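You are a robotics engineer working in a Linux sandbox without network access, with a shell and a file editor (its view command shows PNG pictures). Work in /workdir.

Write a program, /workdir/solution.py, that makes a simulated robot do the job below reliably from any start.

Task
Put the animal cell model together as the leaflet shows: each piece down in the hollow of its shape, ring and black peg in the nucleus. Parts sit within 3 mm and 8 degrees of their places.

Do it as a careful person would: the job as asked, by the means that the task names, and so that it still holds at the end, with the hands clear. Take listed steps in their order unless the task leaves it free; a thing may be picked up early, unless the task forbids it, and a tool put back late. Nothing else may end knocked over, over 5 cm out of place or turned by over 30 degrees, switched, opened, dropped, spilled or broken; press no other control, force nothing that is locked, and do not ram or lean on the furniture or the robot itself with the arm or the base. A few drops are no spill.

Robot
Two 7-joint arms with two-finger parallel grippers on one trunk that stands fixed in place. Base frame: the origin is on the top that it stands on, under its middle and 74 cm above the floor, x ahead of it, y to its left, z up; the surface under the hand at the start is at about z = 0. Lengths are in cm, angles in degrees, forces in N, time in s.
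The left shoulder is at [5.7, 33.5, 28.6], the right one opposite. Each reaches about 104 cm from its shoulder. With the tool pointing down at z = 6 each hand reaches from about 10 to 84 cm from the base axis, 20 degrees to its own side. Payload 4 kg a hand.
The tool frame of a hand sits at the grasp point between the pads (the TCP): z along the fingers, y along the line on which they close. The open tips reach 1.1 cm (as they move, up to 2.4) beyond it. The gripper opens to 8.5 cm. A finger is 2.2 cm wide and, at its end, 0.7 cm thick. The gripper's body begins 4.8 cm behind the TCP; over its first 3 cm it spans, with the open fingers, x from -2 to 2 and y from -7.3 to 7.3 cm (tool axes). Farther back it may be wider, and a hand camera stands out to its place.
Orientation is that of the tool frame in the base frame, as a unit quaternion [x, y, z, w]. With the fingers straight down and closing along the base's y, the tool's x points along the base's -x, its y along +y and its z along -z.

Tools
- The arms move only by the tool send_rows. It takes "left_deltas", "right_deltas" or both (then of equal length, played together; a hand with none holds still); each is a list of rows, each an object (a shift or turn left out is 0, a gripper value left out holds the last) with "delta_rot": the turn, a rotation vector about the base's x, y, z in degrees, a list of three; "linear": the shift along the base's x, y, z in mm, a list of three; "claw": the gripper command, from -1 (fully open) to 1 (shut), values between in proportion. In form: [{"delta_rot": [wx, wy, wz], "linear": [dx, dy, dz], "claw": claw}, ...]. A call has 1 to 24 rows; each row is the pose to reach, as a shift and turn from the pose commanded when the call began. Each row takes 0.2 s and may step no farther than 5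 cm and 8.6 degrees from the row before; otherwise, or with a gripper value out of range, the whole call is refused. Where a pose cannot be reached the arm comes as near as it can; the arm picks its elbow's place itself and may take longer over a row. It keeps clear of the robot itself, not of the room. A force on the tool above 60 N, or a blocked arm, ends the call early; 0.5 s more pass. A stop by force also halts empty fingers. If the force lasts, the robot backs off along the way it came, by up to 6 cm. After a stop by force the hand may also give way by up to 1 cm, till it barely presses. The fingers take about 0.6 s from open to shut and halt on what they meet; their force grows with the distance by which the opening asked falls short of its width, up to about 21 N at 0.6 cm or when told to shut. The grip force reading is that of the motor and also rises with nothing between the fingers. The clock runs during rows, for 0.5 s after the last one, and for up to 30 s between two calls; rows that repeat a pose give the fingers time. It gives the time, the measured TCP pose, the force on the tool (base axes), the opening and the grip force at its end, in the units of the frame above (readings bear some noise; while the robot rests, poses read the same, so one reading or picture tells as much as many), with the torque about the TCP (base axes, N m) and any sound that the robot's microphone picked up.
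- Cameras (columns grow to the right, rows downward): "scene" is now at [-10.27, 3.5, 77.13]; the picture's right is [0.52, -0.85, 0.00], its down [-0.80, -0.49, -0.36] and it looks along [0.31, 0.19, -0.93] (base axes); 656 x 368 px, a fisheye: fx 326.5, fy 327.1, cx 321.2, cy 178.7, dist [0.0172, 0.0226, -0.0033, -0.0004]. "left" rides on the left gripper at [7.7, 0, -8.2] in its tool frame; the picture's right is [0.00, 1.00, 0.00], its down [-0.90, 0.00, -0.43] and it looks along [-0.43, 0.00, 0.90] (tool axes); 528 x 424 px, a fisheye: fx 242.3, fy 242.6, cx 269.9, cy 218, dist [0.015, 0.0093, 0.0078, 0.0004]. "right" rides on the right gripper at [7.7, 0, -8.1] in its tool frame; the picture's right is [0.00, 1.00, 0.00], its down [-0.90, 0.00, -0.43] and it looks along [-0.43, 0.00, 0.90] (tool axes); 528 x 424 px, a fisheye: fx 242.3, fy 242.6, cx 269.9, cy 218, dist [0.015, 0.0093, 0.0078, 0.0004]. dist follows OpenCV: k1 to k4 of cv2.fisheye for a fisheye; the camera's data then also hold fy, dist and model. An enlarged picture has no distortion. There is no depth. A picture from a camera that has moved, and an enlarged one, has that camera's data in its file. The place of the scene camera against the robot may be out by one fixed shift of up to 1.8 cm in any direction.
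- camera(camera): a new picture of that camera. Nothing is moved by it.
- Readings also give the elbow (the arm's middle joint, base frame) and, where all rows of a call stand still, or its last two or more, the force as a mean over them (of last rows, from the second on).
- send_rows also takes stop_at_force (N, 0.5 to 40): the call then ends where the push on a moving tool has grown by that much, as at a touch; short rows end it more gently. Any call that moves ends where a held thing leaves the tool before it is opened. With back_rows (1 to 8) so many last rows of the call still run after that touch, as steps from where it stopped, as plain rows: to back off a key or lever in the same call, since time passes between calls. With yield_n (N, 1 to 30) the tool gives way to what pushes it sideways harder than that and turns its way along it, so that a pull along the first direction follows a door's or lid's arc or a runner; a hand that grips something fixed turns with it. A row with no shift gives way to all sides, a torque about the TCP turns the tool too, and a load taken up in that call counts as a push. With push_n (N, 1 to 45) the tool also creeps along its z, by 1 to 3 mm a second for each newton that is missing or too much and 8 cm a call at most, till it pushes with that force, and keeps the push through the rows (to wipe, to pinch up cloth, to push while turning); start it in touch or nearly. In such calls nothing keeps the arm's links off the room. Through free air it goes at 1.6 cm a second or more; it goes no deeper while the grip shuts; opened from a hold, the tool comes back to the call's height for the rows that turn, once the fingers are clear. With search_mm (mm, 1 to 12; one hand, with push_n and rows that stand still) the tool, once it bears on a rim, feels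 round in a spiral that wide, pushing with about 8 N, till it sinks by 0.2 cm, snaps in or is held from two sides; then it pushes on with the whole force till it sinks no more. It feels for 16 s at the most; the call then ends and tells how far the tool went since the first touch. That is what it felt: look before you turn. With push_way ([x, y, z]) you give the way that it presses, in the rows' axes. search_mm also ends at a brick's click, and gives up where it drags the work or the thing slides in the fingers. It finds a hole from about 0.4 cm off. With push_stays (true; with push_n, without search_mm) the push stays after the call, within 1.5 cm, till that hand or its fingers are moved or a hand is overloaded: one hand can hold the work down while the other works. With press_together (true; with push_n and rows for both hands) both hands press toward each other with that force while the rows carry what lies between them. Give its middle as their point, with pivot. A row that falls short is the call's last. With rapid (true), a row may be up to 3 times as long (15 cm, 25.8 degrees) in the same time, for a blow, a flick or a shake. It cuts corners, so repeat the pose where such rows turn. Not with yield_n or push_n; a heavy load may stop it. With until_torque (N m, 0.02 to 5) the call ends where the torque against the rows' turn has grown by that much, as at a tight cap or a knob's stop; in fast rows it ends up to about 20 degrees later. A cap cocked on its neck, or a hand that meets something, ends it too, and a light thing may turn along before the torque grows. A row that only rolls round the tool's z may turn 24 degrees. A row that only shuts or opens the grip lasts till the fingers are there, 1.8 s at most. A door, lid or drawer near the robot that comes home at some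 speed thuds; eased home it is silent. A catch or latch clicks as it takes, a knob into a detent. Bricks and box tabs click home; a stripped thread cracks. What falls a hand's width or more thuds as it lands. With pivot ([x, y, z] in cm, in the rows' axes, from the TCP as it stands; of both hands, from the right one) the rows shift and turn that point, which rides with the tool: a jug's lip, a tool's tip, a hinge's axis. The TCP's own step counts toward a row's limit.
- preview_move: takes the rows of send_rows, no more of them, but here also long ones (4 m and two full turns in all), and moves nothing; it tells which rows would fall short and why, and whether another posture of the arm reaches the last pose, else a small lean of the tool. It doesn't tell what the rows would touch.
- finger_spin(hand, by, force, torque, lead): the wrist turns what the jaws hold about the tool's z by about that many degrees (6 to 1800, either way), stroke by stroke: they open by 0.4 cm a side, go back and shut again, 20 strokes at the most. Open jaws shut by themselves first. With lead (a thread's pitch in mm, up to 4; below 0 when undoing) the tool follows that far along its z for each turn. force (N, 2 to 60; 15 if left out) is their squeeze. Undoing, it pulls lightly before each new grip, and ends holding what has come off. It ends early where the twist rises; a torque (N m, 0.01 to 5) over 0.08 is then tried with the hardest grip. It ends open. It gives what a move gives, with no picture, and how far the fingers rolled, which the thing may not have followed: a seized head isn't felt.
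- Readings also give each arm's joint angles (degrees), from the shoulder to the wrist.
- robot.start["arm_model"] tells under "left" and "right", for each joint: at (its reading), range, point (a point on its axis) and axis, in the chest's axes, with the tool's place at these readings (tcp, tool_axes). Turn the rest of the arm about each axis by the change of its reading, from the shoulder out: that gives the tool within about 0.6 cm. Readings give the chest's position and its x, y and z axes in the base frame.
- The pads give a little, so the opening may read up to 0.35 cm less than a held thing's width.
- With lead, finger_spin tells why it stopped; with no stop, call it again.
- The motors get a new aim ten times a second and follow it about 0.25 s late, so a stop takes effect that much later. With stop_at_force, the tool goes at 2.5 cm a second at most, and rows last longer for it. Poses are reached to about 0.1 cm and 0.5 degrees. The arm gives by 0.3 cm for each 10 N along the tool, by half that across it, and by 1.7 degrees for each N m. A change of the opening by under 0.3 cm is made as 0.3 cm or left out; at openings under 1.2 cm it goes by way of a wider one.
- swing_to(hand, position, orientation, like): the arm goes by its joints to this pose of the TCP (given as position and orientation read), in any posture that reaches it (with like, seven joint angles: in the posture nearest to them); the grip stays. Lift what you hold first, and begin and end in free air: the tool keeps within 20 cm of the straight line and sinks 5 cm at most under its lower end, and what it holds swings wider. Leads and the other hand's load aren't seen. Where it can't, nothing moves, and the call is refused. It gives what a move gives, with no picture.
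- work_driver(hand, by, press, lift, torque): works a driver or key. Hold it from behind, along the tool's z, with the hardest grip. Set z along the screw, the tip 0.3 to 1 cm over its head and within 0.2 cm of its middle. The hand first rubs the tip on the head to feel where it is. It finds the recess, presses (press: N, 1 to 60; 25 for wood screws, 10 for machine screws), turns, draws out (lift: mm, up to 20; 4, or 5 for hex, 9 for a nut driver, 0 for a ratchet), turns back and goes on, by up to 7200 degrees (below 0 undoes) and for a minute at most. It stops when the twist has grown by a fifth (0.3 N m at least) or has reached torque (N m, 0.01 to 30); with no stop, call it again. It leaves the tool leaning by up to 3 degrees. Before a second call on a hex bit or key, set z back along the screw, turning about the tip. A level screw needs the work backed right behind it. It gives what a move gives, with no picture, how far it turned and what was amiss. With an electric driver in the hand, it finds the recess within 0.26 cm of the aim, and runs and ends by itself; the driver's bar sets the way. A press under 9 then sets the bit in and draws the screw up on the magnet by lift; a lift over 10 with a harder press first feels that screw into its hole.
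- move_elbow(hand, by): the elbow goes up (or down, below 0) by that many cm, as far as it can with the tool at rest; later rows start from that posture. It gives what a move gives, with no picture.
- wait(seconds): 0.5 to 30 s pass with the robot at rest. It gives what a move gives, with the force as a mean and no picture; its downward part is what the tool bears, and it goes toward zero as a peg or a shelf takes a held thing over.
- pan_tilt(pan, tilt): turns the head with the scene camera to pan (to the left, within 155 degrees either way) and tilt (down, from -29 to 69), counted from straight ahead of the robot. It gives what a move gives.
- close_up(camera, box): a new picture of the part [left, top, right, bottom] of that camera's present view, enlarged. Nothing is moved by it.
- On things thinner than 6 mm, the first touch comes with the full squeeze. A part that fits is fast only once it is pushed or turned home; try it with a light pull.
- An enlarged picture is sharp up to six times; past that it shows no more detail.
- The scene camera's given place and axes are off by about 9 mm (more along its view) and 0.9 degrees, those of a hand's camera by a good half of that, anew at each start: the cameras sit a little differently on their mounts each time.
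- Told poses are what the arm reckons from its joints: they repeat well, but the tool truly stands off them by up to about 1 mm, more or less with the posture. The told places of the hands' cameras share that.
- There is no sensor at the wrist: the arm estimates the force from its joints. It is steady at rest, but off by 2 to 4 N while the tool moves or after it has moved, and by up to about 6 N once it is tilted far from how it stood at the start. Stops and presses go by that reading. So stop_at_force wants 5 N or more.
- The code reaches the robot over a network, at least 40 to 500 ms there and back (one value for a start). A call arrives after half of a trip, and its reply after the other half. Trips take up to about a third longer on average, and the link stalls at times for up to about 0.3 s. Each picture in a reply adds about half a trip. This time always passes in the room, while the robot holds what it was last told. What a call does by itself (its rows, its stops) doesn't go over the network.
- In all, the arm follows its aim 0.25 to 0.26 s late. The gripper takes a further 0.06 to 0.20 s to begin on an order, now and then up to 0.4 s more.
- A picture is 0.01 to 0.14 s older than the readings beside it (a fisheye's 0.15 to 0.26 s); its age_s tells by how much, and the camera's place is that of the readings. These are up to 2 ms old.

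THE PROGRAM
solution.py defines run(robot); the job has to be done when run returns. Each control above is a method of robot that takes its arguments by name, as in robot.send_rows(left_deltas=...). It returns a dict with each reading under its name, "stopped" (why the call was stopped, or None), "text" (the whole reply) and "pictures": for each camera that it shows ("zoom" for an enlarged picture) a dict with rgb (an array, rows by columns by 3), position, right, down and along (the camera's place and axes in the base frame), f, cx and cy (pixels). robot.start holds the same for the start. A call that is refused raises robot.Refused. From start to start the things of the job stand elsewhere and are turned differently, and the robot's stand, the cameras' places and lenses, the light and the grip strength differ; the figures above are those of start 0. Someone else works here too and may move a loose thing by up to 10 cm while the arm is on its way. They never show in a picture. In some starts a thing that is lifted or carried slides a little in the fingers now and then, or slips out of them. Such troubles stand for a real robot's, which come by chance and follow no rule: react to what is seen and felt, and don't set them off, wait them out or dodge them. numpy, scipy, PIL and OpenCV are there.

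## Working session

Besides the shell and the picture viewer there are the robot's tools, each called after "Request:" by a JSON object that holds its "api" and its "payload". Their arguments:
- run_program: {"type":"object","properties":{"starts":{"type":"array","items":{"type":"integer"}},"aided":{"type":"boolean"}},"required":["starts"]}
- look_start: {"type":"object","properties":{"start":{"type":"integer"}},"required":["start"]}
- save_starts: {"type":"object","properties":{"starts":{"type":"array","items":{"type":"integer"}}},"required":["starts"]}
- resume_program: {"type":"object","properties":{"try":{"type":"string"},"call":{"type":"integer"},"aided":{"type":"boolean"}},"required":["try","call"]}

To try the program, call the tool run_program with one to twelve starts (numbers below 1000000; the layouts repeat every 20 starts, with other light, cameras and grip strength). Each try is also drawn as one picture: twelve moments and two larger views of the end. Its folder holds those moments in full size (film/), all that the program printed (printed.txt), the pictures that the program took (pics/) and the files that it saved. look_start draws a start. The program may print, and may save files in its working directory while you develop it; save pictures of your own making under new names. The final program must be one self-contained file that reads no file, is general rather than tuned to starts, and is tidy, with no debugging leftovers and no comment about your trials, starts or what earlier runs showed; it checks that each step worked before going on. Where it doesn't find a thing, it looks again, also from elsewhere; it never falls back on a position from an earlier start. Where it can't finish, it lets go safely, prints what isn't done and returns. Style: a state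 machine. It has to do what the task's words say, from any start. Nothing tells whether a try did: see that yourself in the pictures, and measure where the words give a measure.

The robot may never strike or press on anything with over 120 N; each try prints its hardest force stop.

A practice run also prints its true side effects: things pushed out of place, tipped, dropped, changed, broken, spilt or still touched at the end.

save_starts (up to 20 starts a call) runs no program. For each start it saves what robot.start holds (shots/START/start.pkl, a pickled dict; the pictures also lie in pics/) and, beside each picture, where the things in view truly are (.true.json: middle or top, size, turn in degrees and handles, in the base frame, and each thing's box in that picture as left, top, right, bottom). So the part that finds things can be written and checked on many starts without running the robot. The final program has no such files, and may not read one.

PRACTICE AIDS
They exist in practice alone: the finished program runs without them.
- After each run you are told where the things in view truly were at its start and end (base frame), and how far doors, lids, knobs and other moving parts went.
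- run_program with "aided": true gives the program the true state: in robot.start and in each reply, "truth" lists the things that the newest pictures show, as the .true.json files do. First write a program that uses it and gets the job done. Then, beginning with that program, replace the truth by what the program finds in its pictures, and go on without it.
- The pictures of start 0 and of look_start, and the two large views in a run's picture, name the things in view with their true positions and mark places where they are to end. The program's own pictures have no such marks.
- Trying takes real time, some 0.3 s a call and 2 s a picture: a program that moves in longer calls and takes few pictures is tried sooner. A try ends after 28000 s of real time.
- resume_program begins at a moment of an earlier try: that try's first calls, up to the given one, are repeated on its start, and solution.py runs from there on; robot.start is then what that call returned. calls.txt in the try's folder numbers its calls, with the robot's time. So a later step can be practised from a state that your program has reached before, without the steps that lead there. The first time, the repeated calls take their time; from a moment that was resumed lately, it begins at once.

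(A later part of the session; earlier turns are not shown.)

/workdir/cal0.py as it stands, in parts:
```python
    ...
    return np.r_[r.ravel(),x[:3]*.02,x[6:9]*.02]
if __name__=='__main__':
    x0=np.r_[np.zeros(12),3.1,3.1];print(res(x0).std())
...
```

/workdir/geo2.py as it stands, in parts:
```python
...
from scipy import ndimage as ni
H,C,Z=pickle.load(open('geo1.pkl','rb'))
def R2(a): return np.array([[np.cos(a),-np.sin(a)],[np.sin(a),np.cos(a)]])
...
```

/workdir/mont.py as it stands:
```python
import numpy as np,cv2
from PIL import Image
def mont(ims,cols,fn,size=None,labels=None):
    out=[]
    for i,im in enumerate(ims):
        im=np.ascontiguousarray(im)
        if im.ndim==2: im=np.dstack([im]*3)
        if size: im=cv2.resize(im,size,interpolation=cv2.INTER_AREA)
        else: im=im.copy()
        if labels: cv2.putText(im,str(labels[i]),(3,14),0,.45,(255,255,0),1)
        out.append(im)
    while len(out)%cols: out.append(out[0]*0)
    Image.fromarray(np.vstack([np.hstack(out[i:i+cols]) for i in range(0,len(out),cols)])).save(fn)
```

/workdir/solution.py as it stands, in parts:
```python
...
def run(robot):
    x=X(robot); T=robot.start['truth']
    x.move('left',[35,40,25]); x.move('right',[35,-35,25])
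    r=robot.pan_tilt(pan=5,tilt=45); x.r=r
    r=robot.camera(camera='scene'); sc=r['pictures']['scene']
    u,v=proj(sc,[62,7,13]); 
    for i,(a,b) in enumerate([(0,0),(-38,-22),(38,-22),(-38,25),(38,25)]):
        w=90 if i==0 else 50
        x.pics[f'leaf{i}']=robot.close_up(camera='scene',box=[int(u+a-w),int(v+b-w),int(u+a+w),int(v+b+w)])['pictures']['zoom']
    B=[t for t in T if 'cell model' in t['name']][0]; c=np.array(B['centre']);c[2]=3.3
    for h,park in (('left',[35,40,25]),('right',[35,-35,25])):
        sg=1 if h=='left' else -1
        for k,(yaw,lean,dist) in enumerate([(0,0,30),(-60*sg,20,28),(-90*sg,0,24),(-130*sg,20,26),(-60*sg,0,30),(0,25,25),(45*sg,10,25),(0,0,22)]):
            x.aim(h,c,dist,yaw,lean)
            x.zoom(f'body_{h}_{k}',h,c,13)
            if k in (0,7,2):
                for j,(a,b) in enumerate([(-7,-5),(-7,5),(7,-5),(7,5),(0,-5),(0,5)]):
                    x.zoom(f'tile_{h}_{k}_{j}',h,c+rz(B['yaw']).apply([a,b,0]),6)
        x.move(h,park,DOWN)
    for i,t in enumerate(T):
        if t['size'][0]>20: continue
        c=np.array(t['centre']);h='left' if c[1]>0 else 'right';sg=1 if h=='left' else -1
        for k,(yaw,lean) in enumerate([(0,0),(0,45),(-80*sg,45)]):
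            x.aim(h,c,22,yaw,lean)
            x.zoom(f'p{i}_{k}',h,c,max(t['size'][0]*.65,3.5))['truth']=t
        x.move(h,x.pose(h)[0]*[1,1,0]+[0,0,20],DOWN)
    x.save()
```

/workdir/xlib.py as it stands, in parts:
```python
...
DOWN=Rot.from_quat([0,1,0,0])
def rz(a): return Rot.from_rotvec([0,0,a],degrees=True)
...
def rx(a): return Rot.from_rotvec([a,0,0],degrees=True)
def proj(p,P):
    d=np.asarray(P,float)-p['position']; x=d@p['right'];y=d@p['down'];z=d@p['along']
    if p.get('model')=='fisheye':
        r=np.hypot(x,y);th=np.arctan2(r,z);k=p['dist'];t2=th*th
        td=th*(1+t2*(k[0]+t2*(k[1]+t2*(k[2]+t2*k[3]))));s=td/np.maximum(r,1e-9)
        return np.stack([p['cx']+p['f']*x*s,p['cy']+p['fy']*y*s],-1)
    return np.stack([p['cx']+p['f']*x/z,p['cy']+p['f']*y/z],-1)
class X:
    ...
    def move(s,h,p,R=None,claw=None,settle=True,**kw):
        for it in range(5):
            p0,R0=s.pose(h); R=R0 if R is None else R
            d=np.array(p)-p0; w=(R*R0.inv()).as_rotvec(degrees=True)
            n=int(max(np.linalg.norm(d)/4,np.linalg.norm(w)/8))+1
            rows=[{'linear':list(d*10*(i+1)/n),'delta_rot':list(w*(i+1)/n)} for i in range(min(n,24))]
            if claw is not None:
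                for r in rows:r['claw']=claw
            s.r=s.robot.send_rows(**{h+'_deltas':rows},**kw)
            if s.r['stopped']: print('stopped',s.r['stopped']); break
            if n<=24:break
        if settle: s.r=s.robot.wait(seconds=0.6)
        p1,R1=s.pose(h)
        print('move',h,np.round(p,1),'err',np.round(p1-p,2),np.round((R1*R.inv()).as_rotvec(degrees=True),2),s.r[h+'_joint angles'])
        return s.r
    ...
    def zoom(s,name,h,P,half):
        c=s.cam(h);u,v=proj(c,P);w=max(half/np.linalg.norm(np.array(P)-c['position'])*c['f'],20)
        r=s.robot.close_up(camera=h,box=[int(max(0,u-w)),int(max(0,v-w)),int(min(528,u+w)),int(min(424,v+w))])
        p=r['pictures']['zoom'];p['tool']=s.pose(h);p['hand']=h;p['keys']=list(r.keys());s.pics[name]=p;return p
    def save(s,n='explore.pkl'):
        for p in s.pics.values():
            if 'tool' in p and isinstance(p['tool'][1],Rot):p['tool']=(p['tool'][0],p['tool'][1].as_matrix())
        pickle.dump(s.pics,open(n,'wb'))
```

View /workdir/v/a.png

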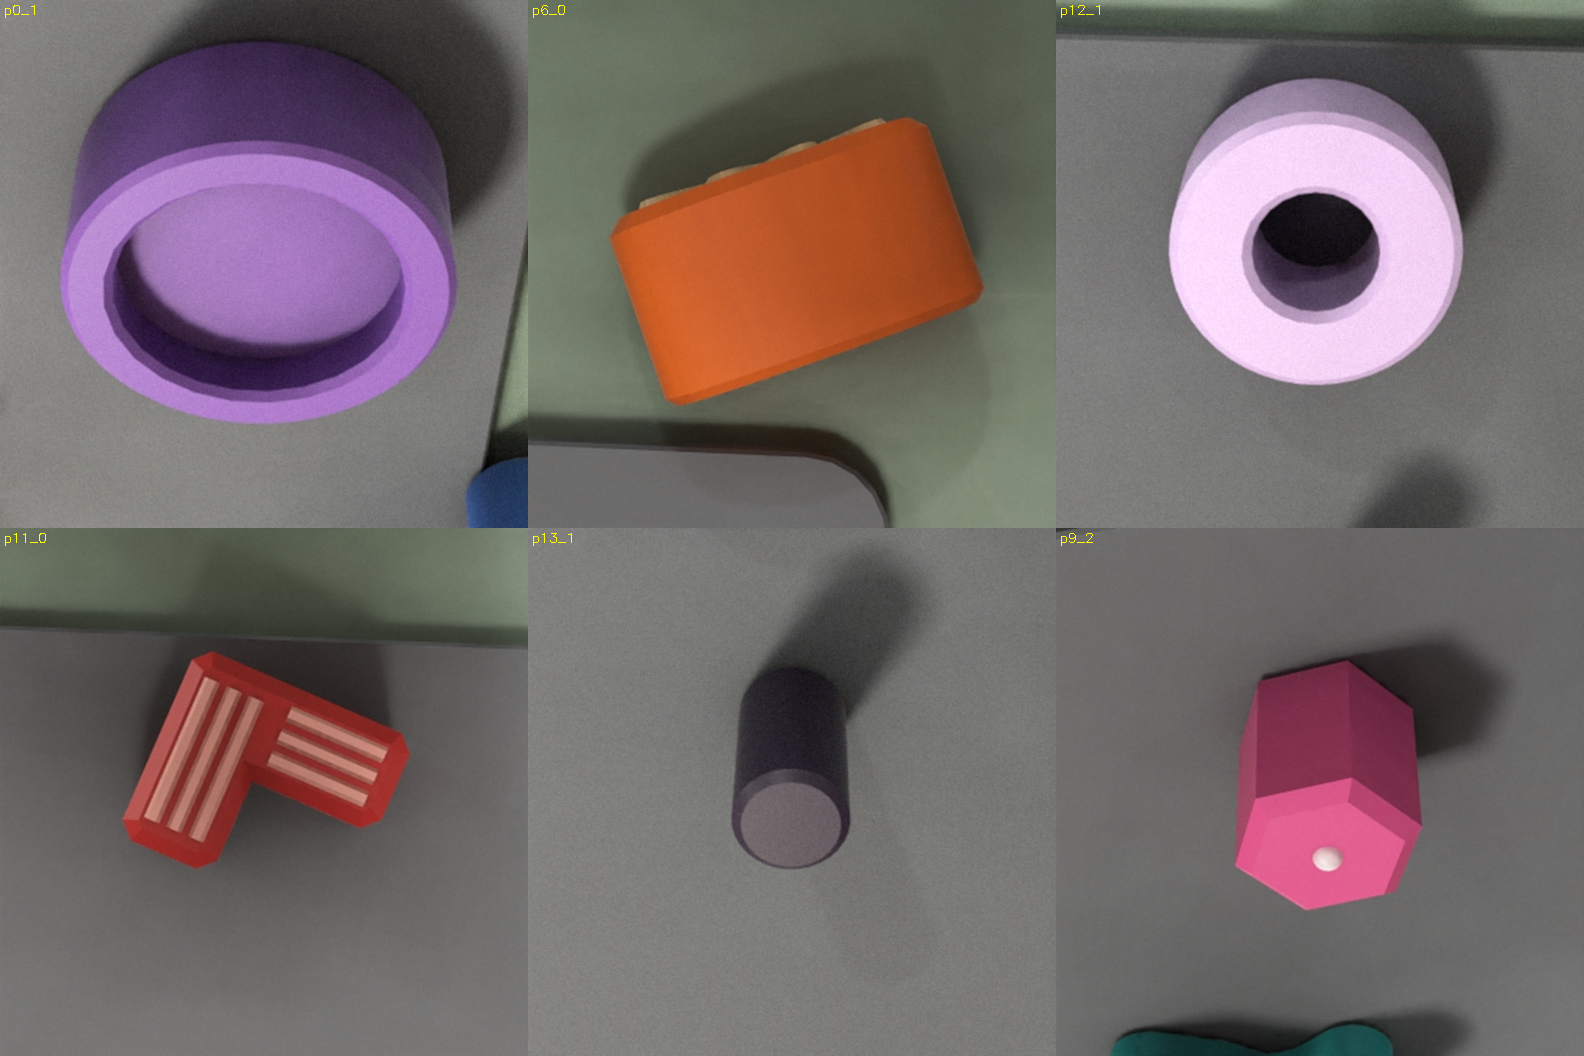

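```bash
cd /workdir; cat > kin0.py <<'E'
import pickle,numpy as np,re,json
from scipy.spatial.transform import Rotation as Rot
from xlib import *
st=pickle.load(open('shots/1/start.pkl','rb'))
class Arm:
    def __init__(s,m,chest):
        s.at=np.radians(m['at']);s.pt=np.array(m['point'])+chest;s.ax=np.array(m['axis']);s.ax/=np.linalg.norm(s.ax,axis=1)[:,None]
        s.tcp=np.array(m['tcp'])+chest;s.R=Rot.from_matrix(np.array(m['tool_axes']).T).as_matrix()
    def fk(s,q):
        R=np.eye(3);t=np.zeros(3);P=[];A=[]
        Q=Rot.from_rotvec(s.ax*(q-s.at)[:,None]).as_matrix()
        for i in range(7):
            P.append(R@s.pt[i]+t);A.append(R@s.ax[i]);t=t+R@(s.pt[i]-Q[i]@s.pt[i]);R=R@Q[i]
        return R@s.tcp+t,R@s.R,np.array(P),np.array(A)
    def go(s,q,p1,R1,W=np.ones(7),n=40):
        p0,R0,_,_=s.fk(q);w=Rot.from_matrix(R1@R0.T).as_rotvec()
        for k in range(1,n+1):
            pt=p0+(p1-p0)*k/n;Rt=Rot.from_rotvec(w*k/n).as_matrix()@R0
            for _ in range(2):
                p,R,P,A=s.fk(q);J=np.vstack([np.cross(A,p-P).T/100,A.T])
                e=np.r_[(pt-p)/100,Rot.from_matrix(Rt@R.T).as_rotvec()]
                q=q+W*(J.T@np.linalg.solve((J*W)@J.T+1e-6*np.eye(6),e))
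        return q
for h in('left','right'):
    A=Arm(st['arm_model'][h],np.array(st['chest position']));q=np.radians(st[h+'_joint angles'])
    for l in open('runs/004_start1/printed.txt').read().split('\n')[:42]:
        if l.startswith('move '+h):
            q1=np.radians(json.loads(l[l.rindex('['):]));p,R,_,_=A.fk(q1)
            print(h,np.degrees(q1).round(0),(np.degrees(A.go(q,p,R)-q1)).round(1));q=q1
E
python3 kin0.py
```

```text
left [-80.  15. -78. 114.  16.  64. 175.] [ 20.2  -8.9  28.9   0.3 -11.1  -1.9  13.3]
left [ -2.  41. -59.  90.  14.  83. 121.] [ 0.3 -0.3  0.7  0.  -0.5 -0.1  0.5]
left [ -5.  34. -79. 112.  34.  71. 153.] [ 0.  -0.1  0.1  0.  -0.1 -0.   0.1]
left [ 26.  52. -66.  93.  44.  94. 168.] [-0.  0. -0. -0.  0.  0. -0.]
left [  10.   78. -118.  113.   66.  118.  175.] [ -9.6 -29.3  28.2  -0.2 -12.6 -35.1  22.6]
left [ 16.  57. -81.  82.  42. 108. 144.] [  0.3  11.1 -16.5   0.    8.9  10.4 -11.6]
left [ -2.  33. -77. 118.  38.  60.  86.] [-0.2  0.5 -0.7 -0.   0.6  0.4 -0.7]
left [-16.  35. -73. 115.  23.  53.  69.] [ 0.1 -0.3  0.4  0.  -0.4 -0.1  0.4]
left [ -5.  58. -74.  96.  32.  79. 106.] [-0.1  0.2 -0.3 -0.   0.2  0.1 -0.2]
left [ -74.   48. -108.  114.   44.   86.  135.] [-0.4 -0.8  0.6 -0.  -0.5 -0.7  0.8]
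left [-53.  65. -79.  94.  51.  99. 145.] [-0.1  0.6 -0.8 -0.   0.4  0.6 -0.5]
left [-102.   38.  -87.  145.   71.   32.  140.] [  5.5  23.  -18.1   0.1   5.9  29.9 -14.2]
left [ -78.  105. -139.  128.   72.  117.  175.] [-22.9 -40.8  44.3  -0.6 -13.1 -57.8  28.4]
left [ -80.   67. -114.  118.   58.   98.  135.] [  7.7  11.4 -11.2   0.2   2.9  15.3 -10.4]
left [-41.  70. -73.  64.  56. 109. 160.] [ -0.9   6.8 -13.9  -0.1  10.2   7.9  -5.1]
left [-83.  60. -91. 127.  80.  60. 134.] [ 0.1  0.9 -0.8  0.   0.4  1.2 -0.3]
left [ -74.   98. -124.  114.   85.  105.  175.] [-10.8 -25.6  28.3  -0.3 -15.1 -36.2   9.5]
left [ -68.   69. -106.   98.   67.  102.  144.] [  4.5   9.6 -11.5   0.1   6.8  13.1  -5.7]
left [-39.  69. -80.  81.  52. 103. 140.] [-0.4  6.3 -9.7 -0.   6.2  6.8 -5.3]
left [-70.  56. -97. 141.  83.  62. 103.] [ 0.3  1.1 -0.8  0.   0.1  1.4 -0.3]
left [ -60.  105. -136.  122.   79.  117.  175.] [-17.8 -27.9  33.1  -0.5 -10.8 -42.4  14.4]
left [ -62.   66. -108.  110.   61.   98.  127.] [  8.3  14.4 -15.3   0.2   6.3  19.6 -11. ]
right [-66.   8. -68. 115.   8.  63. 175.] [32.5 -4.8 37.   0.6 -6.4 -0.4  7.3]
right [ 22.  50. -53.  68.  15.  88. 112.] [ 0.  -0.   0.1  0.  -0.1 -0.   0.1]
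right [ 24.  42. -65.  90.  36.  78. 146.] [-0.1  0.1 -0.2 -0.   0.1  0.1 -0.1]
right [ 47.  62. -57.  59.  47. 106. 175.] [-0.   0.1 -0.2 -0.   0.1  0.1 -0.1]
right [  34.   75. -101.   79.   74.  117.  175.] [  1.4 -20.3  33.2   0.1 -23.2 -24.   13.8]
right [ 41.  65. -73.  48.  48. 118. 151.] [ -0.5   7.5 -20.7  -0.   15.6   8.2  -7. ]
right [ 27.  41. -61.  96.  38.  66.  82.] [-2.3  3.7 -6.6 -0.1  5.1  3.4 -4.4]
right [ 14.  40. -58.  96.  23.  56.  59.] [ 0.2 -0.3  0.6  0.  -0.5 -0.2  0.5]
right [ 17.  62. -66.  75.  30.  82. 103.] [-0.1  0.2 -0.3 -0.   0.3  0.1 -0.2]
right [ -69.   39. -103.  115.   39.   79.  133.] [-0.5 -1.1  0.8 -0.  -0.8 -0.9  1.2]
right [-30.  57. -72. 101.  37.  84. 126.] [-0.2  0.5 -0.7 -0.   0.5  0.4 -0.6]
right [-41.  29. -86. 145.  64.  42.  86.] [ 0.3 -3.6  3.5  0.  -2.3 -4.2  3.7]
right [-44.  30. -87. 145.  64.  42.  91.] [ 0.   0.8 -0.7  0.   0.4  1.  -0.8]
right [ -53.   37. -101.  127.   40.   67.  111.] [-0.1 -0.3  0.2 -0.  -0.2 -0.3  0.4]
right [-32.  64. -72.  81.  44.  97. 139.] [-0.1  0.5 -0.8 -0.   0.6  0.5 -0.5]
right [-59.  38. -84. 142.  82.  44.  95.] [-0.1  1.6 -1.5 -0.   0.3  2.1 -0.6]
right [ -53.  105. -136.  123.   79.  118.  175.] [-20.  -36.9  41.2  -0.5 -15.5 -53.6  20.4]
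right [ -54.   67. -110.  111.   62.   99.  118.] [  7.2  12.4 -13.    0.2   5.2  16.8  -9.5]
right [-21.  72. -82.  75.  50. 102. 127.] [-0.1  5.8 -9.6 -0.   6.8  6.1 -5. ]
right [-32.  47. -85. 136.  82.  61.  76.] [-0.   3.9 -3.5 -0.   0.7  5.1 -1.1]
```

```bash
mkdir -p /workdir/src; cd /workdir/src; cat > a_geom.py <<'E'
"""Assemble the animal cell model in the order of its leaflet.

Lengths are in cm. A pose is a 4 x 4 matrix in the base frame unless its name says otherwise.
"""
from dataclasses import dataclass, field
from enum import Enum, auto

import cv2
import numpy as np
from scipy import ndimage
from scipy.optimize import least_squares
from scipy.spatial.transform import Rotation

# ---------------------------------------------------------------------------------------------
# Rigid motions
# ---------------------------------------------------------------------------------------------

X_AXIS, Y_AXIS, Z_AXIS = np.eye(3)


def unit(v):
    v = np.asarray(v, float)
    return v / np.maximum(np.linalg.norm(v, axis=-1, keepdims=True), 1e-12)


def turn(axis, degrees):
    return cv2.Rodrigues(unit(axis) * np.radians(degrees))[0]


def rotation_vector(matrix):
    return Rotation.from_matrix(matrix).as_rotvec()


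def angle_between(a, b):
    return float(np.degrees(np.arccos(np.clip(unit(a) @ unit(b), -1, 1))))


def shortest_turn(a, b):
    """The rotation that takes direction a to direction b."""
    axis = np.cross(a, b)
    if np.linalg.norm(axis) < 1e-9:
        axis = np.cross(a, X_AXIS if abs(a[0]) < 0.9 else Y_AXIS)
    return turn(axis, angle_between(a, b))


def make_pose(rotation=np.eye(3), position=(0, 0, 0)):
    pose = np.eye(4)
    pose[:3, :3], pose[:3, 3] = rotation, position
    return pose


def flat_pose(x, y, z, yaw):
    return make_pose(turn(Z_AXIS, yaw), (x, y, z))


def inverse(pose):
    return make_pose(pose[:3, :3].T, -pose[:3, :3].T @ pose[:3, 3])


def apply(pose, points):
    return np.asarray(points) @ pose[:3, :3].T + pose[:3, 3]


def shifted(pose, shift):
    return make_pose(pose[:3, :3], pose[:3, 3] + shift)


def nudged(pose, step):
    """The pose shifted by step[:3] and turned about its own origin by step[3:] (radians)."""
    return make_pose(cv2.Rodrigues(np.array(step[3:], float))[0] @ pose[:3, :3], pose[:3, 3] + step[:3])


def difference(pose, origin):
    """The step with which nudged() takes origin to pose."""
    return np.r_[pose[:3, 3] - origin[:3, 3], rotation_vector(pose[:3, :3] @ origin[:3, :3].T)]


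def yaw_of(pose):
    return float(np.degrees(np.arctan2(pose[1, 0], pose[0, 0])))


def lean_of(pose):
    return angle_between(pose[:3, 2], Z_AXIS)


def wrapped(degrees):
    return (degrees + 180) % 360 - 180


def at_height(points, z):
    return np.c_[points, np.broadcast_to(z, len(points))]


# ---------------------------------------------------------------------------------------------
# Outlines and solids
# ---------------------------------------------------------------------------------------------

def oval(a, b, count=48):
    t = np.linspace(0, 2 * np.pi, count, endpoint=False)
    return np.c_[a * np.cos(t), b * np.sin(t)]


def bent_bar(radius, half_angle, half_width):
    """A bar with round ends along an arc through the origin, about the centre (0, -radius)."""
    half = np.radians(half_angle)
    arc = np.linspace(-half, half, int(radius * half * 5) + 2)
    cap = np.linspace(0, np.pi, 14)[1:-1]
    way = lambda t: np.c_[np.sin(t), np.cos(t)]
    parts = [(radius + half_width) * way(arc),
             radius * way(arc[-1:]) + half_width * way(half + cap),
             (radius - half_width) * way(arc[::-1]),
             radius * way(arc[:1]) + half_width * way(np.pi - half + cap)]
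    return np.vstack(parts)[::-1] - (0, radius)


def mirrored(half):
    """Completes an anticlockwise outline from its half at positive x."""
    half = np.array(half, float)
    return np.vstack([half, (half[half[:, 0] > 0] * (-1, 1))[::-1]])


class Outline:
    """An anticlockwise polygon, cut into short sides, with a table of signed distances."""
    CELL = 0.025
    BORDER = 1.0

    def __init__(self, corners, side=0.25):
        corners = np.array(corners, float)
        self.points = np.vstack([
            np.linspace(a, b, int(np.ceil(np.linalg.norm(b - a) / side)), endpoint=False)
            for a, b in zip(corners, np.roll(corners, -1, 0))])
        following = np.roll(self.points, -1, 0)
        self.middles = (self.points + following) / 2
        self.tangents = unit(following - self.points)
        self.normals = self.tangents[:, ::-1] * (1, -1)
        self.origin = corners.min(0) - self.BORDER
        size = ((corners.max(0) + self.BORDER - self.origin) / self.CELL).astype(int) + 1
        inside = np.zeros(size[::-1], np.uint8)
        cv2.fillPoly(inside, [np.round((corners - self.origin) / self.CELL * 16).astype(np.int32)], 1, shift=4)
        inward = cv2.distanceTransform(inside, cv2.DIST_L2, cv2.DIST_MASK_PRECISE)
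        outward = cv2.distanceTransform(1 - inside, cv2.DIST_L2, cv2.DIST_MASK_PRECISE)
        self.table = np.where(inside > 0, 1 - inward, outward) * self.CELL

    def distance(self, points):
        cells = (points[..., :2] - self.origin) / self.CELL
        nearest = np.clip(cells, 0, np.array(self.table.shape[::-1]) - 1)
        index = (nearest + 0.5).astype(int)
        beyond = np.linalg.norm(cells - nearest, axis=-1) * self.CELL
        return self.table[index[..., 1], index[..., 0]] + 0.7 * beyond


class Prism:
    """A piece's solid: an outline drawn up along z and chamfered, with the origin at half height.

    A bore is given by the radius of its lip and by its depth.
    """
    FOOT_CHAMFER = 0.12

    def __init__(self, corners, height, chamfer, bore=None):
        self.outline = outline = Outline(corners)
        self.height, self.chamfer, self.bore = height, chamfer, bore
        half, foot = height / 2, self.FOOT_CHAMFER
        self.radius = float(np.hypot(np.linalg.norm(outline.points, axis=1).max(), half))
        levels = [(foot, -half), (0, foot - half), (0, half - chamfer), (chamfer, half)]
        wall, up = at_height(outline.normals, 0), np.tile(Z_AXIS, (len(outline.normals), 1))
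        faces = [-up, unit(wall - up), wall, unit(wall + up), up]
        edges, hull = [], []
        for k, (inset, z) in enumerate(levels):
            ring = outline.middles - inset * outline.normals
            keep = outline.distance(ring) < 0.03 - inset
            hull.append(at_height(ring if inset else outline.points, z)[keep])
            edges.append([part[keep] for part in (at_height(ring, z), at_height(outline.tangents, 0),
                                                  faces[k], faces[k + 1])])
        for z in np.arange(0.3 - half, half - chamfer - 0.05, 0.25):
            edges.append([at_height(outline.points, z), up, np.roll(wall, 1, 0), wall])
        if bore:
            way = oval(1, 1, 28)
            out, along = at_height(way, 0), at_height(way[:, ::-1] * (-1, 1), 0)
            ends = (1, -1) if bore[1] >= height else (1,)
            for end in ends:
                face = np.tile(end * Z_AXIS, (len(way), 1))
                edges.append([at_height(way * bore[0], end * half), along, face, unit(face - out)])
        self.hull = np.vstack(hull)
        self.points, self.tangents, self.face_a, self.face_b = (np.vstack(part) for part in zip(*edges))
        self.sharp = (self.face_a * self.face_b).sum(1) < 0.8
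        self.surface = np.vstack([self.hull[::2], at_height(outline.points[::2], 0)])

    def distance(self, points):
        """Roughly the signed distance of points, given in the piece's frame, from its surface."""
        side, z, half = self.outline.distance(points), points[..., 2], self.height / 2
        end = np.abs(z) - half
        bevel = (side + end + np.where(z > 0, self.chamfer, self.FOOT_CHAMFER)) * 0.707
        result = np.maximum(np.maximum(side, end), bevel)
        if self.bore:
            radial = self.bore[0] - 0.08 - np.linalg.norm(points[..., :2], axis=-1)
            floor = z - (half - self.bore[1]) if self.bore[1] < self.height else np.inf
            result = np.maximum(result, np.minimum(radial, floor))
        return result

    def edges_from(self, eye, creases=True):
        """The edges that an eye (in the piece's frame) sees: indices, and which are silhouette."""
        sight = unit(eye - self.points)
        a, b = (sight * self.face_a).sum(1), (sight * self.face_b).sum(1)
        contour = a * b < 0
        crease = creases & self.sharp & (a > 0.15) & (b > 0.15)
        index = np.flatnonzero(contour | crease)
        steps = np.arange(0.25, 2 * self.radius, 0.35)[:, None]
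        rays = sight[index, None] * steps
        seen = self.distance(self.points[index, None] + rays).min(1) > -0.04
        free = self.distance(self.points[index, None] - rays).min(1) > -0.04
        silhouette = contour[index] & free
        keep = seen & (silhouette | creases)
        return index[keep], silhouette[keep]

    def lowest(self, pose):
        return float(apply(pose, self.hull)[:, 2].min())
E
cat > /workdir/fit0.py <<'E'
import sys;sys.path.insert(0,'/workdir/src')
from a_geom import *
import pickle
from mont import *
from xlib import proj
H,C,Z=pickle.load(open('geo1.pkl','rb'))
SM=[(2.35,-1.38),(2.32,-1.1),(2.21,-.9),(1.72,-.27),(1.65,-.06),(1.7,.14),(2.23,.93),(2.33,1.18),(2.34,1.42),(2.22,1.73),(2.0,1.93),(1.71,2.02),(1.46,2.0),(1.26,1.9),(1.08,1.73),(.7,1.19),(.46,1.0),(.2,.93),(-.5,1.1),(-1.65,1.09),(-1.98,1.0),(-2.24,.78),(-2.35,.4),(-2.26,.04),(-2.03,-.2),(-1.7,-.31),(-.59,-.32),(.01,-.53),(.22,-.69),(1.12,-1.77),(1.38,-1.96),(1.71,-2.02),(2.0,-1.94),(2.24,-1.7)]
GO=mirrored([(0,-1.47),(.4,-1.5),(.97,-1.62),(1.2,-1.57),(1.35,-1.46),(1.55,-1.13),(1.82,-.89),(2.02,-.58),(2.3,-.34),(2.52,-.01),(2.79,.24),(2.89,.5),(2.83,.76),(2.68,.92),(2.07,1.24),(1.55,1.41),(.92,1.55),(.35,1.62)])
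CE=[(-1.3,-1.3),(1.3,-1.3),(1.5,-1.1),(1.5,1.1),(1.3,1.3),(.4,1.3),(.2,1.1),(.2,0),(-1.3,0),(-1.5,-.2),(-1.5,-1.1)]
S={'model nucleus':Prism(oval(2.8,2.8,64),2.4,.15,(2.19,1.0)),'rough reticulum':Prism(bent_bar(5.6,54.9,1.1),2.6,.2),'smooth reticulum':Prism(SM,2.6,.2),'golgi body':Prism(GO,2.6,.2),
'model mitochondrion':Prism(bent_bar(3.6,21.3,.95),2.6,.2),'model lysosome':Prism(oval(1.05,1.05,32),2.6,.4),'model peroxisome':Prism(oval(1.25,1.25,6),2.6,.2),'model vacuole':Prism(oval(1.875,1.25),2.6,.2),
'model centrosome':Prism(CE,2.6,.2),'chromatin ring':Prism(oval(2,2),1.9,.12,(.99,1.9)),'model nucleolus':Prism(oval(.8,.8,32),3.2,.12)}
def fit(s,T,cs,Ls=(.4,.25,.12,.08,.05,.04),creases_from=2):
    for it,L in enumerate(Ls):
        A=[];b=[];W=[]
        for c in cs:
            idx,sil=s.edges_from(apply(inverse(T),c['position']),it>=creases_from);Pw=apply(T,s.points[idx]);u=proj(c,Pw)
            t=unit(proj(c,Pw+.01*s.tangents[idx]@T[:3,:3].T)-u);n=t[:,::-1]*(1,-1);sc=c['f']/((T[:3,3]-c['position'])@c['along'])
            st=np.arange(-int(L*sc)-2,int(L*sc)+3);q=u[:,None,None]+n[:,None,None]*st[None,:,None,None]+t[:,None,None]*np.arange(-3,4)[None,None,:,None]
            q=q.reshape(len(u),-1,2).astype(np.float32);v=cv2.remap(np.log(c['rgb'].astype(np.float32)+15),q[...,0],q[...,1],cv2.INTER_LINEAR).reshape(len(u),len(st),7,3).mean(2)
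            d=ndimage.gaussian_filter1d(v,1.2,axis=1,order=1);g=np.linalg.norm(d-d.mean(2,keepdims=True)*(.8 if it<2 else .4),axis=2);k=g[:,1:-1].argmax(1)+1;i=np.arange(len(u))
            off=st[k]+np.clip(.5*(g[i,k-1]-g[i,k+1])/(g[i,k-1]-2*g[i,k]+g[i,k+1]-1e-9),-.5,.5)
            J=np.stack([((proj(c,apply(nudged(T,e*1e-4),s.points[idx]))-u)*n).sum(1)/1e-4 for e in np.eye(6)],1)
            A.append(J/sc);b.append(off/sc);W.append(np.minimum(g[i,k]/.02,1))
        A=np.vstack(A);b=np.concatenate(b);W=np.concatenate(W);x=np.zeros(6)
        for _ in range(8):
            w=W/(1+((b-A@x)/(L/3))**2);x=np.linalg.solve((A.T*w)@A+np.diag([.01]*3+[.3]*3),(A.T*w)@b)
        T=nudged(T,x)
    r=b-A@x
    return T,np.mean(W*np.exp(-(r/.02)**2))
def draw(s,T,c):
    im=c['rgb'].copy();idx,sil=s.edges_from(apply(inverse(T),c['position']))
    for p,q in zip(proj(c,apply(T,s.points[idx])),sil): cv2.circle(im,tuple((p*16).astype(int)),20,(0,255,0) if q else (255,255,0),-1,cv2.LINE_AA,4)
    return im
if __name__=='__main__':
  ims=[]
  for i in range(14):
    cs=[C[f'p{i}_{k}'] for k in range(3)];t=cs[0]['truth'];s=S[t['name']]
    if t['tilt']:continue
    best=None
    for a in (range(0,360,15) if 'smooth' in t['name'] else range(0,360,90)):
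        T=flat_pose(*t['centre'],t['yaw']+a);T=T@make_pose(position=np.r_[-(s.outline.points.max(0)+s.outline.points.min(0))/2,0])
        r=fit(s,T,cs)+(a,)
        if best is None or r[1]>best[1]:best=r
    T=best[0];cc=apply(T,np.r_[(s.outline.points.max(0)+s.outline.points.min(0))/2,0])
    print(t['name'],best[2],round(best[1],2),(cc-t['centre']).round(2),round(wrapped(yaw_of(T)-t['yaw']),1),round(lean_of(T),1))
    if i not in (5,8): ims.append(draw(s,T,cs[2]))
  mont(ims,4,'v/a.png',(400,400))
E
cd /workdir; time python3 fit0.py
```

```text
model nucleus 180 0.61 [ 0.07 -0.09  0.08] 179.7 0.7
rough reticulum 0 0.48 [ 0.12 -0.09  0.05] -0.9 0.1
smooth reticulum 15 0.61 [0.57 0.21 0.03] 20.1 0.5
golgi body 0 0.68 [ 0.04 -0.06  0.03] -0.2 0.2
model mitochondrion 0 0.68 [ 0.11 -0.05  0.01] -0.4 0.8
model mitochondrion 0 0.69 [ 0.06  0.01 -0.02] -0.1 0.1
model lysosome 90 0.74 [ 0.1  -0.09  0.04] 87.5 0.7
model lysosome 270 0.64 [ 0.05 -0.01 -0.  ] -91.3 0.7
model peroxisome 180 0.83 [ 0.01 -0.05  0.01] 179.8 0.1
model vacuole 0 0.65 [ 0.04 -0.01  0.06] -0.5 0.6
model centrosome 0 0.84 [ 0.04 -0.04  0.07] 0.2 0.1
chromatin ring 0 0.54 [ 0.   -0.1  -0.03] -1.2 1.2
model nucleolus 270 0.61 [ 0.04 -0.07  0.01] -88.9 0.3
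real	0m11.017s
user	0m6.645s
sys	0m2.913s
```

View /workdir/v/a.png

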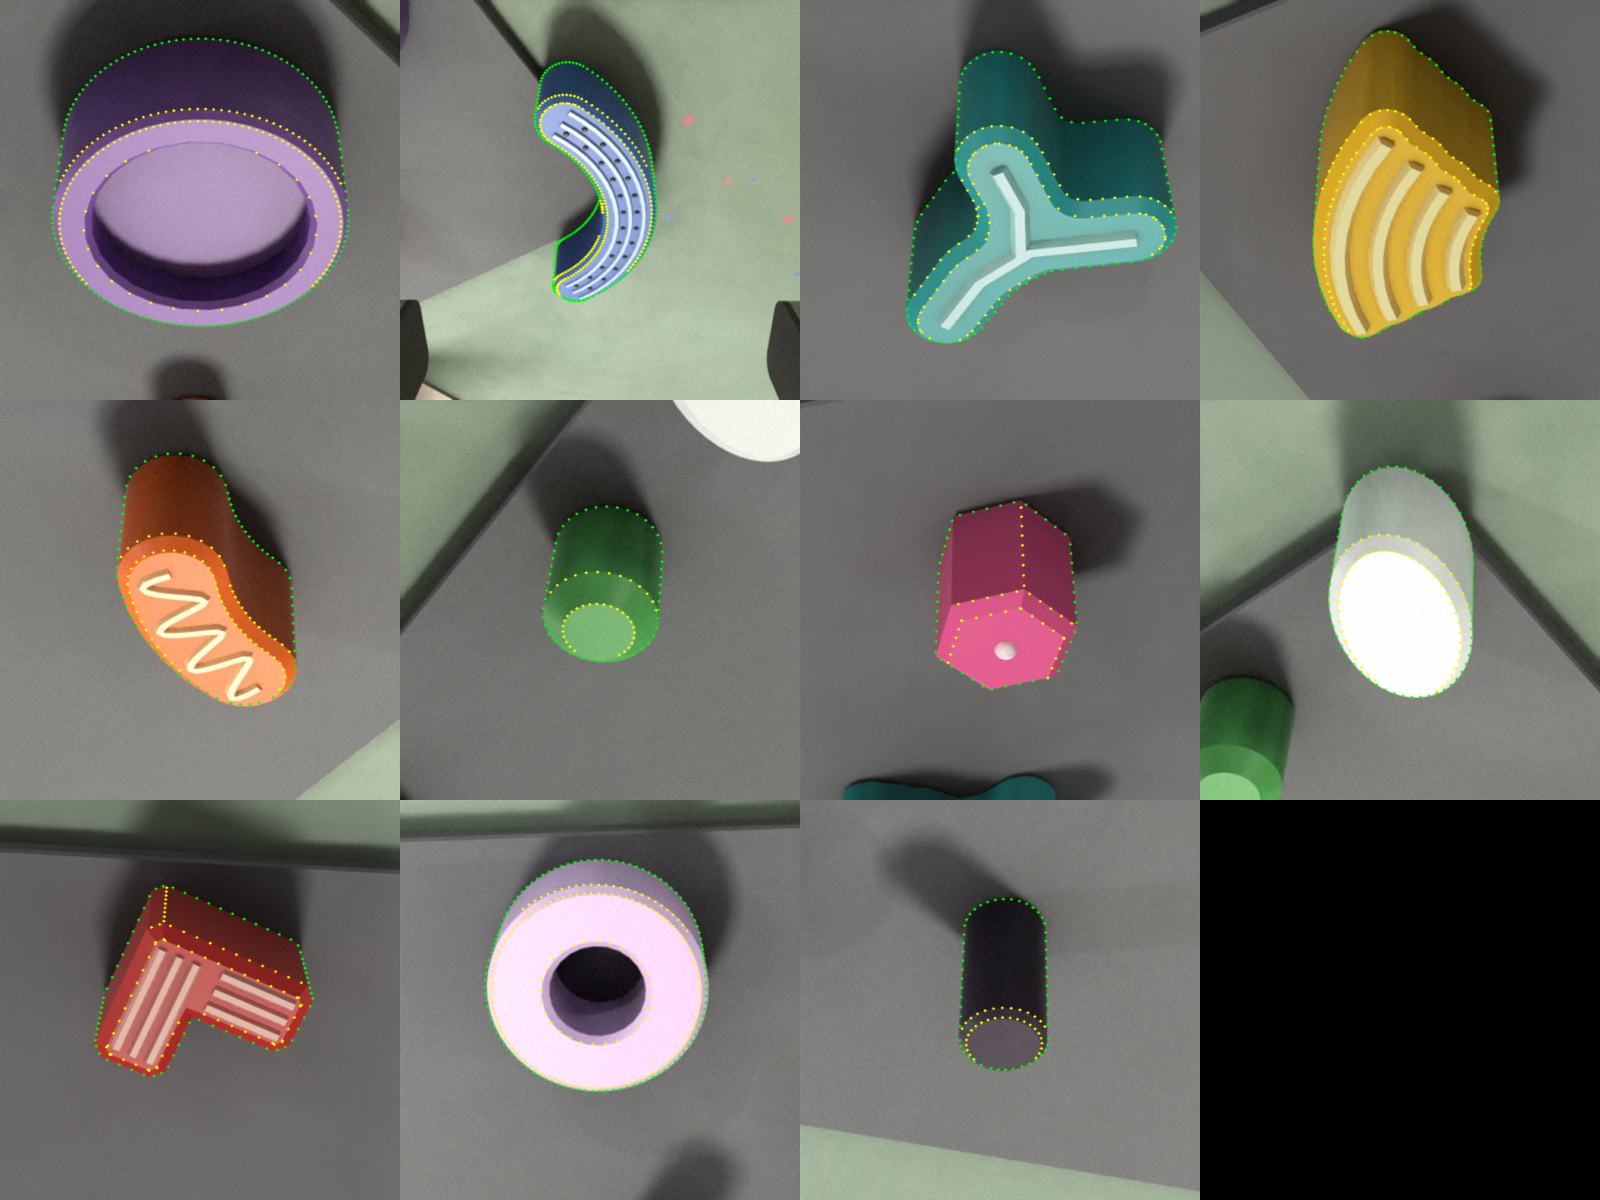

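```bash
cd /workdir; cat xlib.py > solution.py; cat >> solution.py <<'E'
def reach(w): return 1.1-4.4+np.sqrt(5.75**2-(w/2-.56)**2)
def run(robot):
    x=X(robot);t0=time.time()
    def show(h,tag):
        r=x.r;print(tag,r['clock'],r['stopped'],r[h+'_position'],'F',r[h+'_force'],'w',r[h+'_grip_width'],r[h+'_grip_force'],[k for k in r if k not in robot.start and 'allow' not in k])
    def grip(h,w):
        x.r=robot.send_rows(**{h+'_deltas':[{'claw':1-2*w/8.5}]});show(h,f'grip {w}')
    def down(h,d,step,F=6):
        n=min(24,int(np.ceil(d/step)));x.r=robot.send_rows(**{h+'_deltas':[{'linear':[0,0,-10*d*(i+1)/n]} for i in range(n)]},stop_at_force=F);show(h,'down')
    r=robot.preview_move(left_deltas=[{'linear':[-250,100,-200]},{'linear':[-250,100,-100]},{'linear':[-100,0,0],'delta_rot':[0,0,-150]}]);print(r['text'],list(r))
    r=robot.preview_move(left_deltas=[{'linear':[-100,0,0],'delta_rot':[0,0,200]},{'linear':[-100,0,0],'delta_rot':[0,0,300]}]);print(r['text'],list(r))
    r=robot.preview_move(left_deltas=[{'linear':[-380,-180,-200],'delta_rot':[0,0,30]}]);print(r['text'],list(r))
    x.move('right',[35,-35,25],rz(-30)*DOWN)
    B=np.array([28.74,7.43]);Rb=rz(27).as_matrix()[:2,:2];bw=lambda p:B+Rb@np.array(p)
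    h='left';R=rz(40)*DOWN
    grip(h,0)
    for name,p,z in(('table',[36,21],0),('board',[36,37],.6),('top',bw([1.5,-2.8]),3.3),('hollow',bw([-1.71,.57]),2.3)):
        x.move(h,[*p,10],R);x.move(h,[*p,z+2.43+.6],R);down(h,1.2,.05);x.r=robot.wait(seconds=.5);show(h,name);x.move(h,[*p,10],R,settle=False)
    for name,p,z0,w,yaw,tip,q,qyaw,zf in(('nuc',[36.07,45.81],.6,5.6,70,1.0,bw([-1.712,.569]),40,2.3),('peg',[29.84,33.23],.6,1.6,70,1.6,bw([10.735,-3.558]),40,2.3),('vac',[21.94,49.39],.6,2.5,154,1.1,bw([-8.69,-5.781]),27-34.7+180,2.3)):
        grip(h,w+1.8)
        x.move(h,[*p,12],rz(yaw)*DOWN);x.zoom(name+'_0',h,[*p,2],6)
        x.move(h,[*p,z0+tip+reach(w)],None);grip(h,0)
        tp,tR=x.pose(h);x.zoom(name+'_1',h,tp+tR.apply([0,0,2.2]),4.5)
        x.move(h,[*p,12]);x.move(h,[*q,3.3+1.2+tip+reach(w)],rz(qyaw)*DOWN);show(h,'hover')
        tp,tR=x.pose(h);x.zoom(name+'_2',h,tp+tR.apply([0,0,2.8]),4.5)
        down(h,2.6,.11);x.zoom(name+'_3',h,[*q,3.5],4.5)
        grip(h,w+.8);x.move(h,[*q,12]);x.zoom(name+'_4',h,[*q,3.5],4.5)
    x.r=robot.move_elbow(hand='left',by=20);print(x.r['text'])
    x.move('left',[35,15,14],rz(90)*DOWN);grip('left',3)
    x.move('right',[38,-14,17],rx(60)*rz(-90)*DOWN);x.zoom('g1','right',[35,15,20],17)
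    x.move('left',[35,15,14],rz(180)*DOWN);x.zoom('g2','right',[35,15,20],17);x.pics['g2']['other']=[np.array(x.r['left_position']),x.pose('left')[1].as_matrix()]
    grip('left',8.5);x.zoom('g3','right',[35,15,20],17)
    x.save();print('real',time.time()-t0)
E
```

```text
(no output)
```

Request:
{"api": "run_program", "payload": {"starts": [1]}}

```text
start 1: the program crashed; ended at 125 s after 87 calls; force stops 0; side effects: cell vacuole is still touched; picture: runs/005_start1/film.png
truly, at the start (base frame, cm): model nucleus middle [36.0, 45.9, 1.8], turned 4.0 degrees; rough reticulum middle [47.8, 49.2, 1.9], turned -33.0 degrees; smooth reticulum middle [33.9, -25.7, 1.9], turned 132.0 degrees; golgi body middle [43.4, -33.4, 1.9], turned -123.0 degrees; model mitochondrion middle [43.2, 38.6, 1.9], turned 155.0 degrees; model mitochondrion middle [45.2, -23.5, 1.9], turned -33.0 degrees; model mitochondrion middle [18.2, -13.8, 1.1], turned -71.0 degrees; model lysosome middle [23.0, 43.8, 1.9], turned 123.0 degrees; model lysosome middle [50.6, -33.5, 1.3], turned -44.0 degrees; model peroxisome middle [31.0, -33.1, 1.9], turned -178.0 degrees; model vacuole middle [21.9, 49.4, 1.9], turned 154.0 degrees; model centrosome middle [22.1, -31.0, 1.9], turned -114.0 degrees; chromatin ring middle [23.1, 32.7, 1.6], turned 46.0 degrees; model nucleolus middle [29.8, 33.3, 2.2], turned -71.0 degrees; cell model body middle [28.7, 7.5, 1.7], turned 27.0 degrees; leaflet middle [62.5, 7.0, 13.3], turned -90.0 degrees
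truly, at the end (base frame, cm): model nucleus middle [26.9, 7.2, 3.6], turned -23.0 degrees; rough reticulum middle [47.8, 49.2, 1.9], turned -33.0 degrees; smooth reticulum middle [33.9, -25.7, 1.9], turned 132.0 degrees; golgi body middle [43.4, -33.4, 1.9], turned -123.0 degrees; model mitochondrion middle [43.2, 38.6, 1.9], turned 155.0 degrees; model mitochondrion middle [45.2, -23.5, 1.9], turned -33.0 degrees; model mitochondrion middle [18.2, -13.8, 1.1], turned -71.0 degrees; model lysosome middle [23.0, 43.8, 1.9], turned 123.0 degrees; model lysosome middle [50.6, -33.5, 1.3], turned -44.0 degrees; model peroxisome middle [31.0, -33.1, 1.9], turned -178.0 degrees; model vacuole middle [22.3, 42.8, 8.7], turned 157.0 degrees; model centrosome middle [22.1, -31.0, 1.9], turned -114.0 degrees; chromatin ring middle [23.1, 32.7, 1.6], turned 46.0 degrees; model nucleolus middle [39.9, 9.2, 4.0], turned -99.0 degrees; cell model body middle [28.7, 7.5, 1.7], turned 27.0 degrees; parts board middle [35.2, 38.1, 0.3], turned -91.0 degrees
0.03 -0.05  0.06] [0. 0. 0.] [-28.9, 13.3, -32.8, 137.6, 13.7, 32.0, 95.4]
move left [39.9  9.1  8.5] err [-0.06 -0.02 -0.06] [-0.15  0.07  0.24] [12.7, 36.5, -32.3, 109.6, 28.1, 41.9, 78.5]
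hover 92.7 None [39.86, 9.11, 8.48] F [1.3, 0.8, -1.1] w 1.56 36.7 ['left_mean force', 'right_mean force']
down 98.0 stopped in row 22 (left hand): the force on the tool changed by as much as was asked; the commanded pose now lies on the row's line, as far along as the tool got [39.89, 9.18, 6.49] F [1.3, -1.2, 0.6] w 1.56 37.3 ['stopped in row 22 (left hand)']
grip 2.4000000000000004 99.4 None [39.89, 9.19, 6.49] F [1.4, -1.1, 0.3] w 2.44 0.1 ['left_mean force', 'right_mean force']
move left [39.9  9.1 12. ] err [-0.02 -0.04 -0.03] [-0.04  0.11 -0.  ] [10.5, 33.2, -35.2, 107.4, 25.1, 47.3, 81.0]
grip 4.3 103.3 None [39.9, 9.08, 11.97] F [1.4, -0.4, -0.9] w 4.32 0.1 ['left_mean force', 'right_mean force']
move left [21.9 49.4 12. ] err [-0.01 -0.04 -0.01] [ 0.16  0.2  -0.24] [-45.9, 9.6, -0.3, 140.1, 0.7, 30.5, 71.3]
move left [21.9 49.4  4.1] err [0.09 0.03 0.03] [-0.11  0.03  0.  ] [-67.7, 30.2, -29.1, 144.9, 60.4, 16.6, 8.8]
grip 0 114.5 None [22.03, 49.42, 4.14] F [0.5, -1.0, -1.4] w 2.52 36.5 ['left_mean force', 'right_mean force']
move left [21.9 49.4 12. ] err [-0.09  0.11 -0.02] [ 0.11 -0.03 -0.  ] [-95.9, 19.7, -60.8, 138.7, 30.8, 35.6, 36.9]
move left [23.6 -1.7  8. ] err [-1.45 44.27  3.52] [ -0.33   0.25 -16.09] [-93.8, 32.3, -86.3, 144.8, 48.7, 44.9, -7.1]
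hover 122.4 None [22.17, 42.6, 11.53] F [0.4, -1.1, -1.5] w 2.52 36.6 ['left_mean force', 'right_mean force']
down 124.9 None [22.39, 42.71, 10.93] F [0.6, -0.2, -1.2] w 2.52 37.1 ['left hand out of reach, approached as far as the arm can']
Traceback (most recent call last):
  File "solution.py", line 73, in run
    down(h,2.6,.11);x.zoom(name+'_3',h,[*q,3.5],4.5)
                    ~~~~~~^^^^^^^^^^^^^^^^^^^^^^^^^^
  File "solution.py", line 42, in zoom
    r=s.robot.close_up(camera=h,box=[int(max(0,u-w)),int(max(0,v-w)),int(min(528,u+w)),int(min(424,v+w))])
Refused: 582 is not a number from 0 to 528
```

```bash
cd /workdir; grep -v "^move" runs/005_start1/printed.txt | cut -c1-420 | grep -v "^right_\|^chest\|^head"
```

```text
left hand would fall short: row 1, 2, 3 (row 1: joint 4 at its end (1 is at the shoulder); short by 5.9 cm and 0.0 degrees; another posture of the arm reaches the last pose) ['stopped', 'text', 'left hand would fall short', 'pictures']
every row is in reach ['stopped', 'text', 'every row is in reach', 'pictures']
every row is in reach ['stopped', 'text', 'every row is in reach', 'pictures']
grip 0 5.9 None [47.47, 26.42, 25.39] F [-0.1, -0.2, 0.0] w 0.0 27.2 ['left_mean force', 'right_mean force']
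down 15.6 stopped in row 17 (left hand): the force on the tool changed by as much as was asked; the commanded pose now lies on the row's line, as far along as the tool got [35.97, 21.02, 2.38] F [1.6, -0.8, -1.0] w 0.0 27.1 ['stopped in row 17 (left hand)']
table 16.8 None [35.96, 21.02, 2.38] F [1.4, -0.9, -1.2] w 0.0 27.5 ['left_mean force', 'right_mean force']
down 26.9 stopped in row 17 (left hand): the force on the tool changed by as much as was asked; the commanded pose now lies on the row's line, as far along as the tool got [35.96, 37.01, 2.98] F [0.8, -0.5, 0.7] w 0.0 27.0 ['stopped in row 17 (left hand)']
board 28.1 None [35.99, 37.02, 2.98] F [1.2, -0.3, 0.3] w 0.0 27.4 ['left_mean force', 'right_mean force']
down 39.1 stopped in row 18 (left hand): the force on the tool changed by as much as was asked; the commanded pose now lies on the row's line, as far along as the tool got [31.36, 5.67, 5.72] F [-0.5, -0.9, 0.6] w 0.0 27.1 ['stopped in row 18 (left hand)']
top 40.2 None [31.37, 5.66, 5.72] F [-0.3, -1.1, 0.0] w 0.0 27.7 ['left_mean force', 'right_mean force']
down 49.7 stopped in row 16 (left hand): the force on the tool changed by as much as was asked; the commanded pose now lies on the row's line, as far along as the tool got [26.94, 7.08, 4.8] F [0.4, -0.1, 1.2] w 0.0 27.4 ['stopped in row 16 (left hand)']
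hollow 50.9 None [26.96, 7.07, 4.8] F [0.7, -0.5, 0.6] w 0.0 27.4 ['left_mean force', 'right_mean force']
grip 7.3999999999999995 53.4 None [26.94, 7.19, 10.02] F [0.8, -1.4, -1.2] w 7.4 0.0 ['left_mean force', 'right_mean force']
grip 0 63.2 None [36.02, 45.93, 3.62] F [1.2, -1.9, -0.6] w 5.6 36.7 ['left_mean force', 'right_mean force']
hover 69.9 None [26.92, 7.19, 7.46] F [0.5, 0.5, -1.0] w 5.6 37.2 ['left_mean force', 'right_mean force']
down 73.8 stopped in row 15 (left hand): the force on the tool changed by as much as was asked; the commanded pose now lies on the row's line, as far along as the tool got [26.94, 7.21, 6.13] F [0.6, 0.3, 0.2] w 5.6 36.8 ['stopped in row 15 (left hand)']
grip 6.3999999999999995 75.1 None [26.98, 7.11, 6.08] F [0.4, -0.4, -0.6] w 6.4 0.2 ['left_mean force', 'right_mean force']
grip 3.4000000000000004 78.8 None [26.89, 7.17, 12.04] F [0.9, -1.3, -1.0] w 3.4 0.1 ['left_mean force', 'right_mean force']
grip 0 86.6 None [29.88, 33.22, 4.67] F [1.0, -0.6, -0.2] w 1.56 36.8 ['left_mean force', 'right_mean force']
hover 92.7 None [39.86, 9.11, 8.48] F [1.3, 0.8, -1.1] w 1.56 36.7 ['left_mean force', 'right_mean force']
down 98.0 stopped in row 22 (left hand): the force on the tool changed by as much as was asked; the commanded pose now lies on the row's line, as far along as the tool got [39.89, 9.18, 6.49] F [1.3, -1.2, 0.6] w 1.56 37.3 ['stopped in row 22 (left hand)']
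grip 2.4000000000000004 99.4 None [39.89, 9.19, 6.49] F [1.4, -1.1, 0.3] w 2.44 0.1 ['left_mean force', 'right_mean force']
grip 4.3 103.3 None [39.9, 9.08, 11.97] F [1.4, -0.4, -0.9] w 4.32 0.1 ['left_mean force', 'right_mean force']
grip 0 114.5 None [22.03, 49.42, 4.14] F [0.5, -1.0, -1.4] w 2.52 36.5 ['left_mean force', 'right_mean force']
hover 122.4 None [22.17, 42.6, 11.53] F [0.4, -1.1, -1.5] w 2.52 36.6 ['left_mean force', 'right_mean force']
down 124.9 None [22.39, 42.71, 10.93] F [0.6, -0.2, -1.2] w 2.52 37.1 ['left hand out of reach, approached as far as the arm can']
Traceback (most recent call last):
  File "solution.py", line 73, in run
    down(h,2.6,.11);x.zoom(name+'_3',h,[*q,3.5],4.5)
                    ~~~~~~^^^^^^^^^^^^^^^^^^^^^^^^^^
  File "solution.py", line 42, in zoom
    r=s.robot.close_up(camera=h,box=[int(max(0,u-w)),int(max(0,v-w)),int(min(528,u+w)),int(min(424,v+w))])
Refused: 582 is not a number from 0 to 528
```

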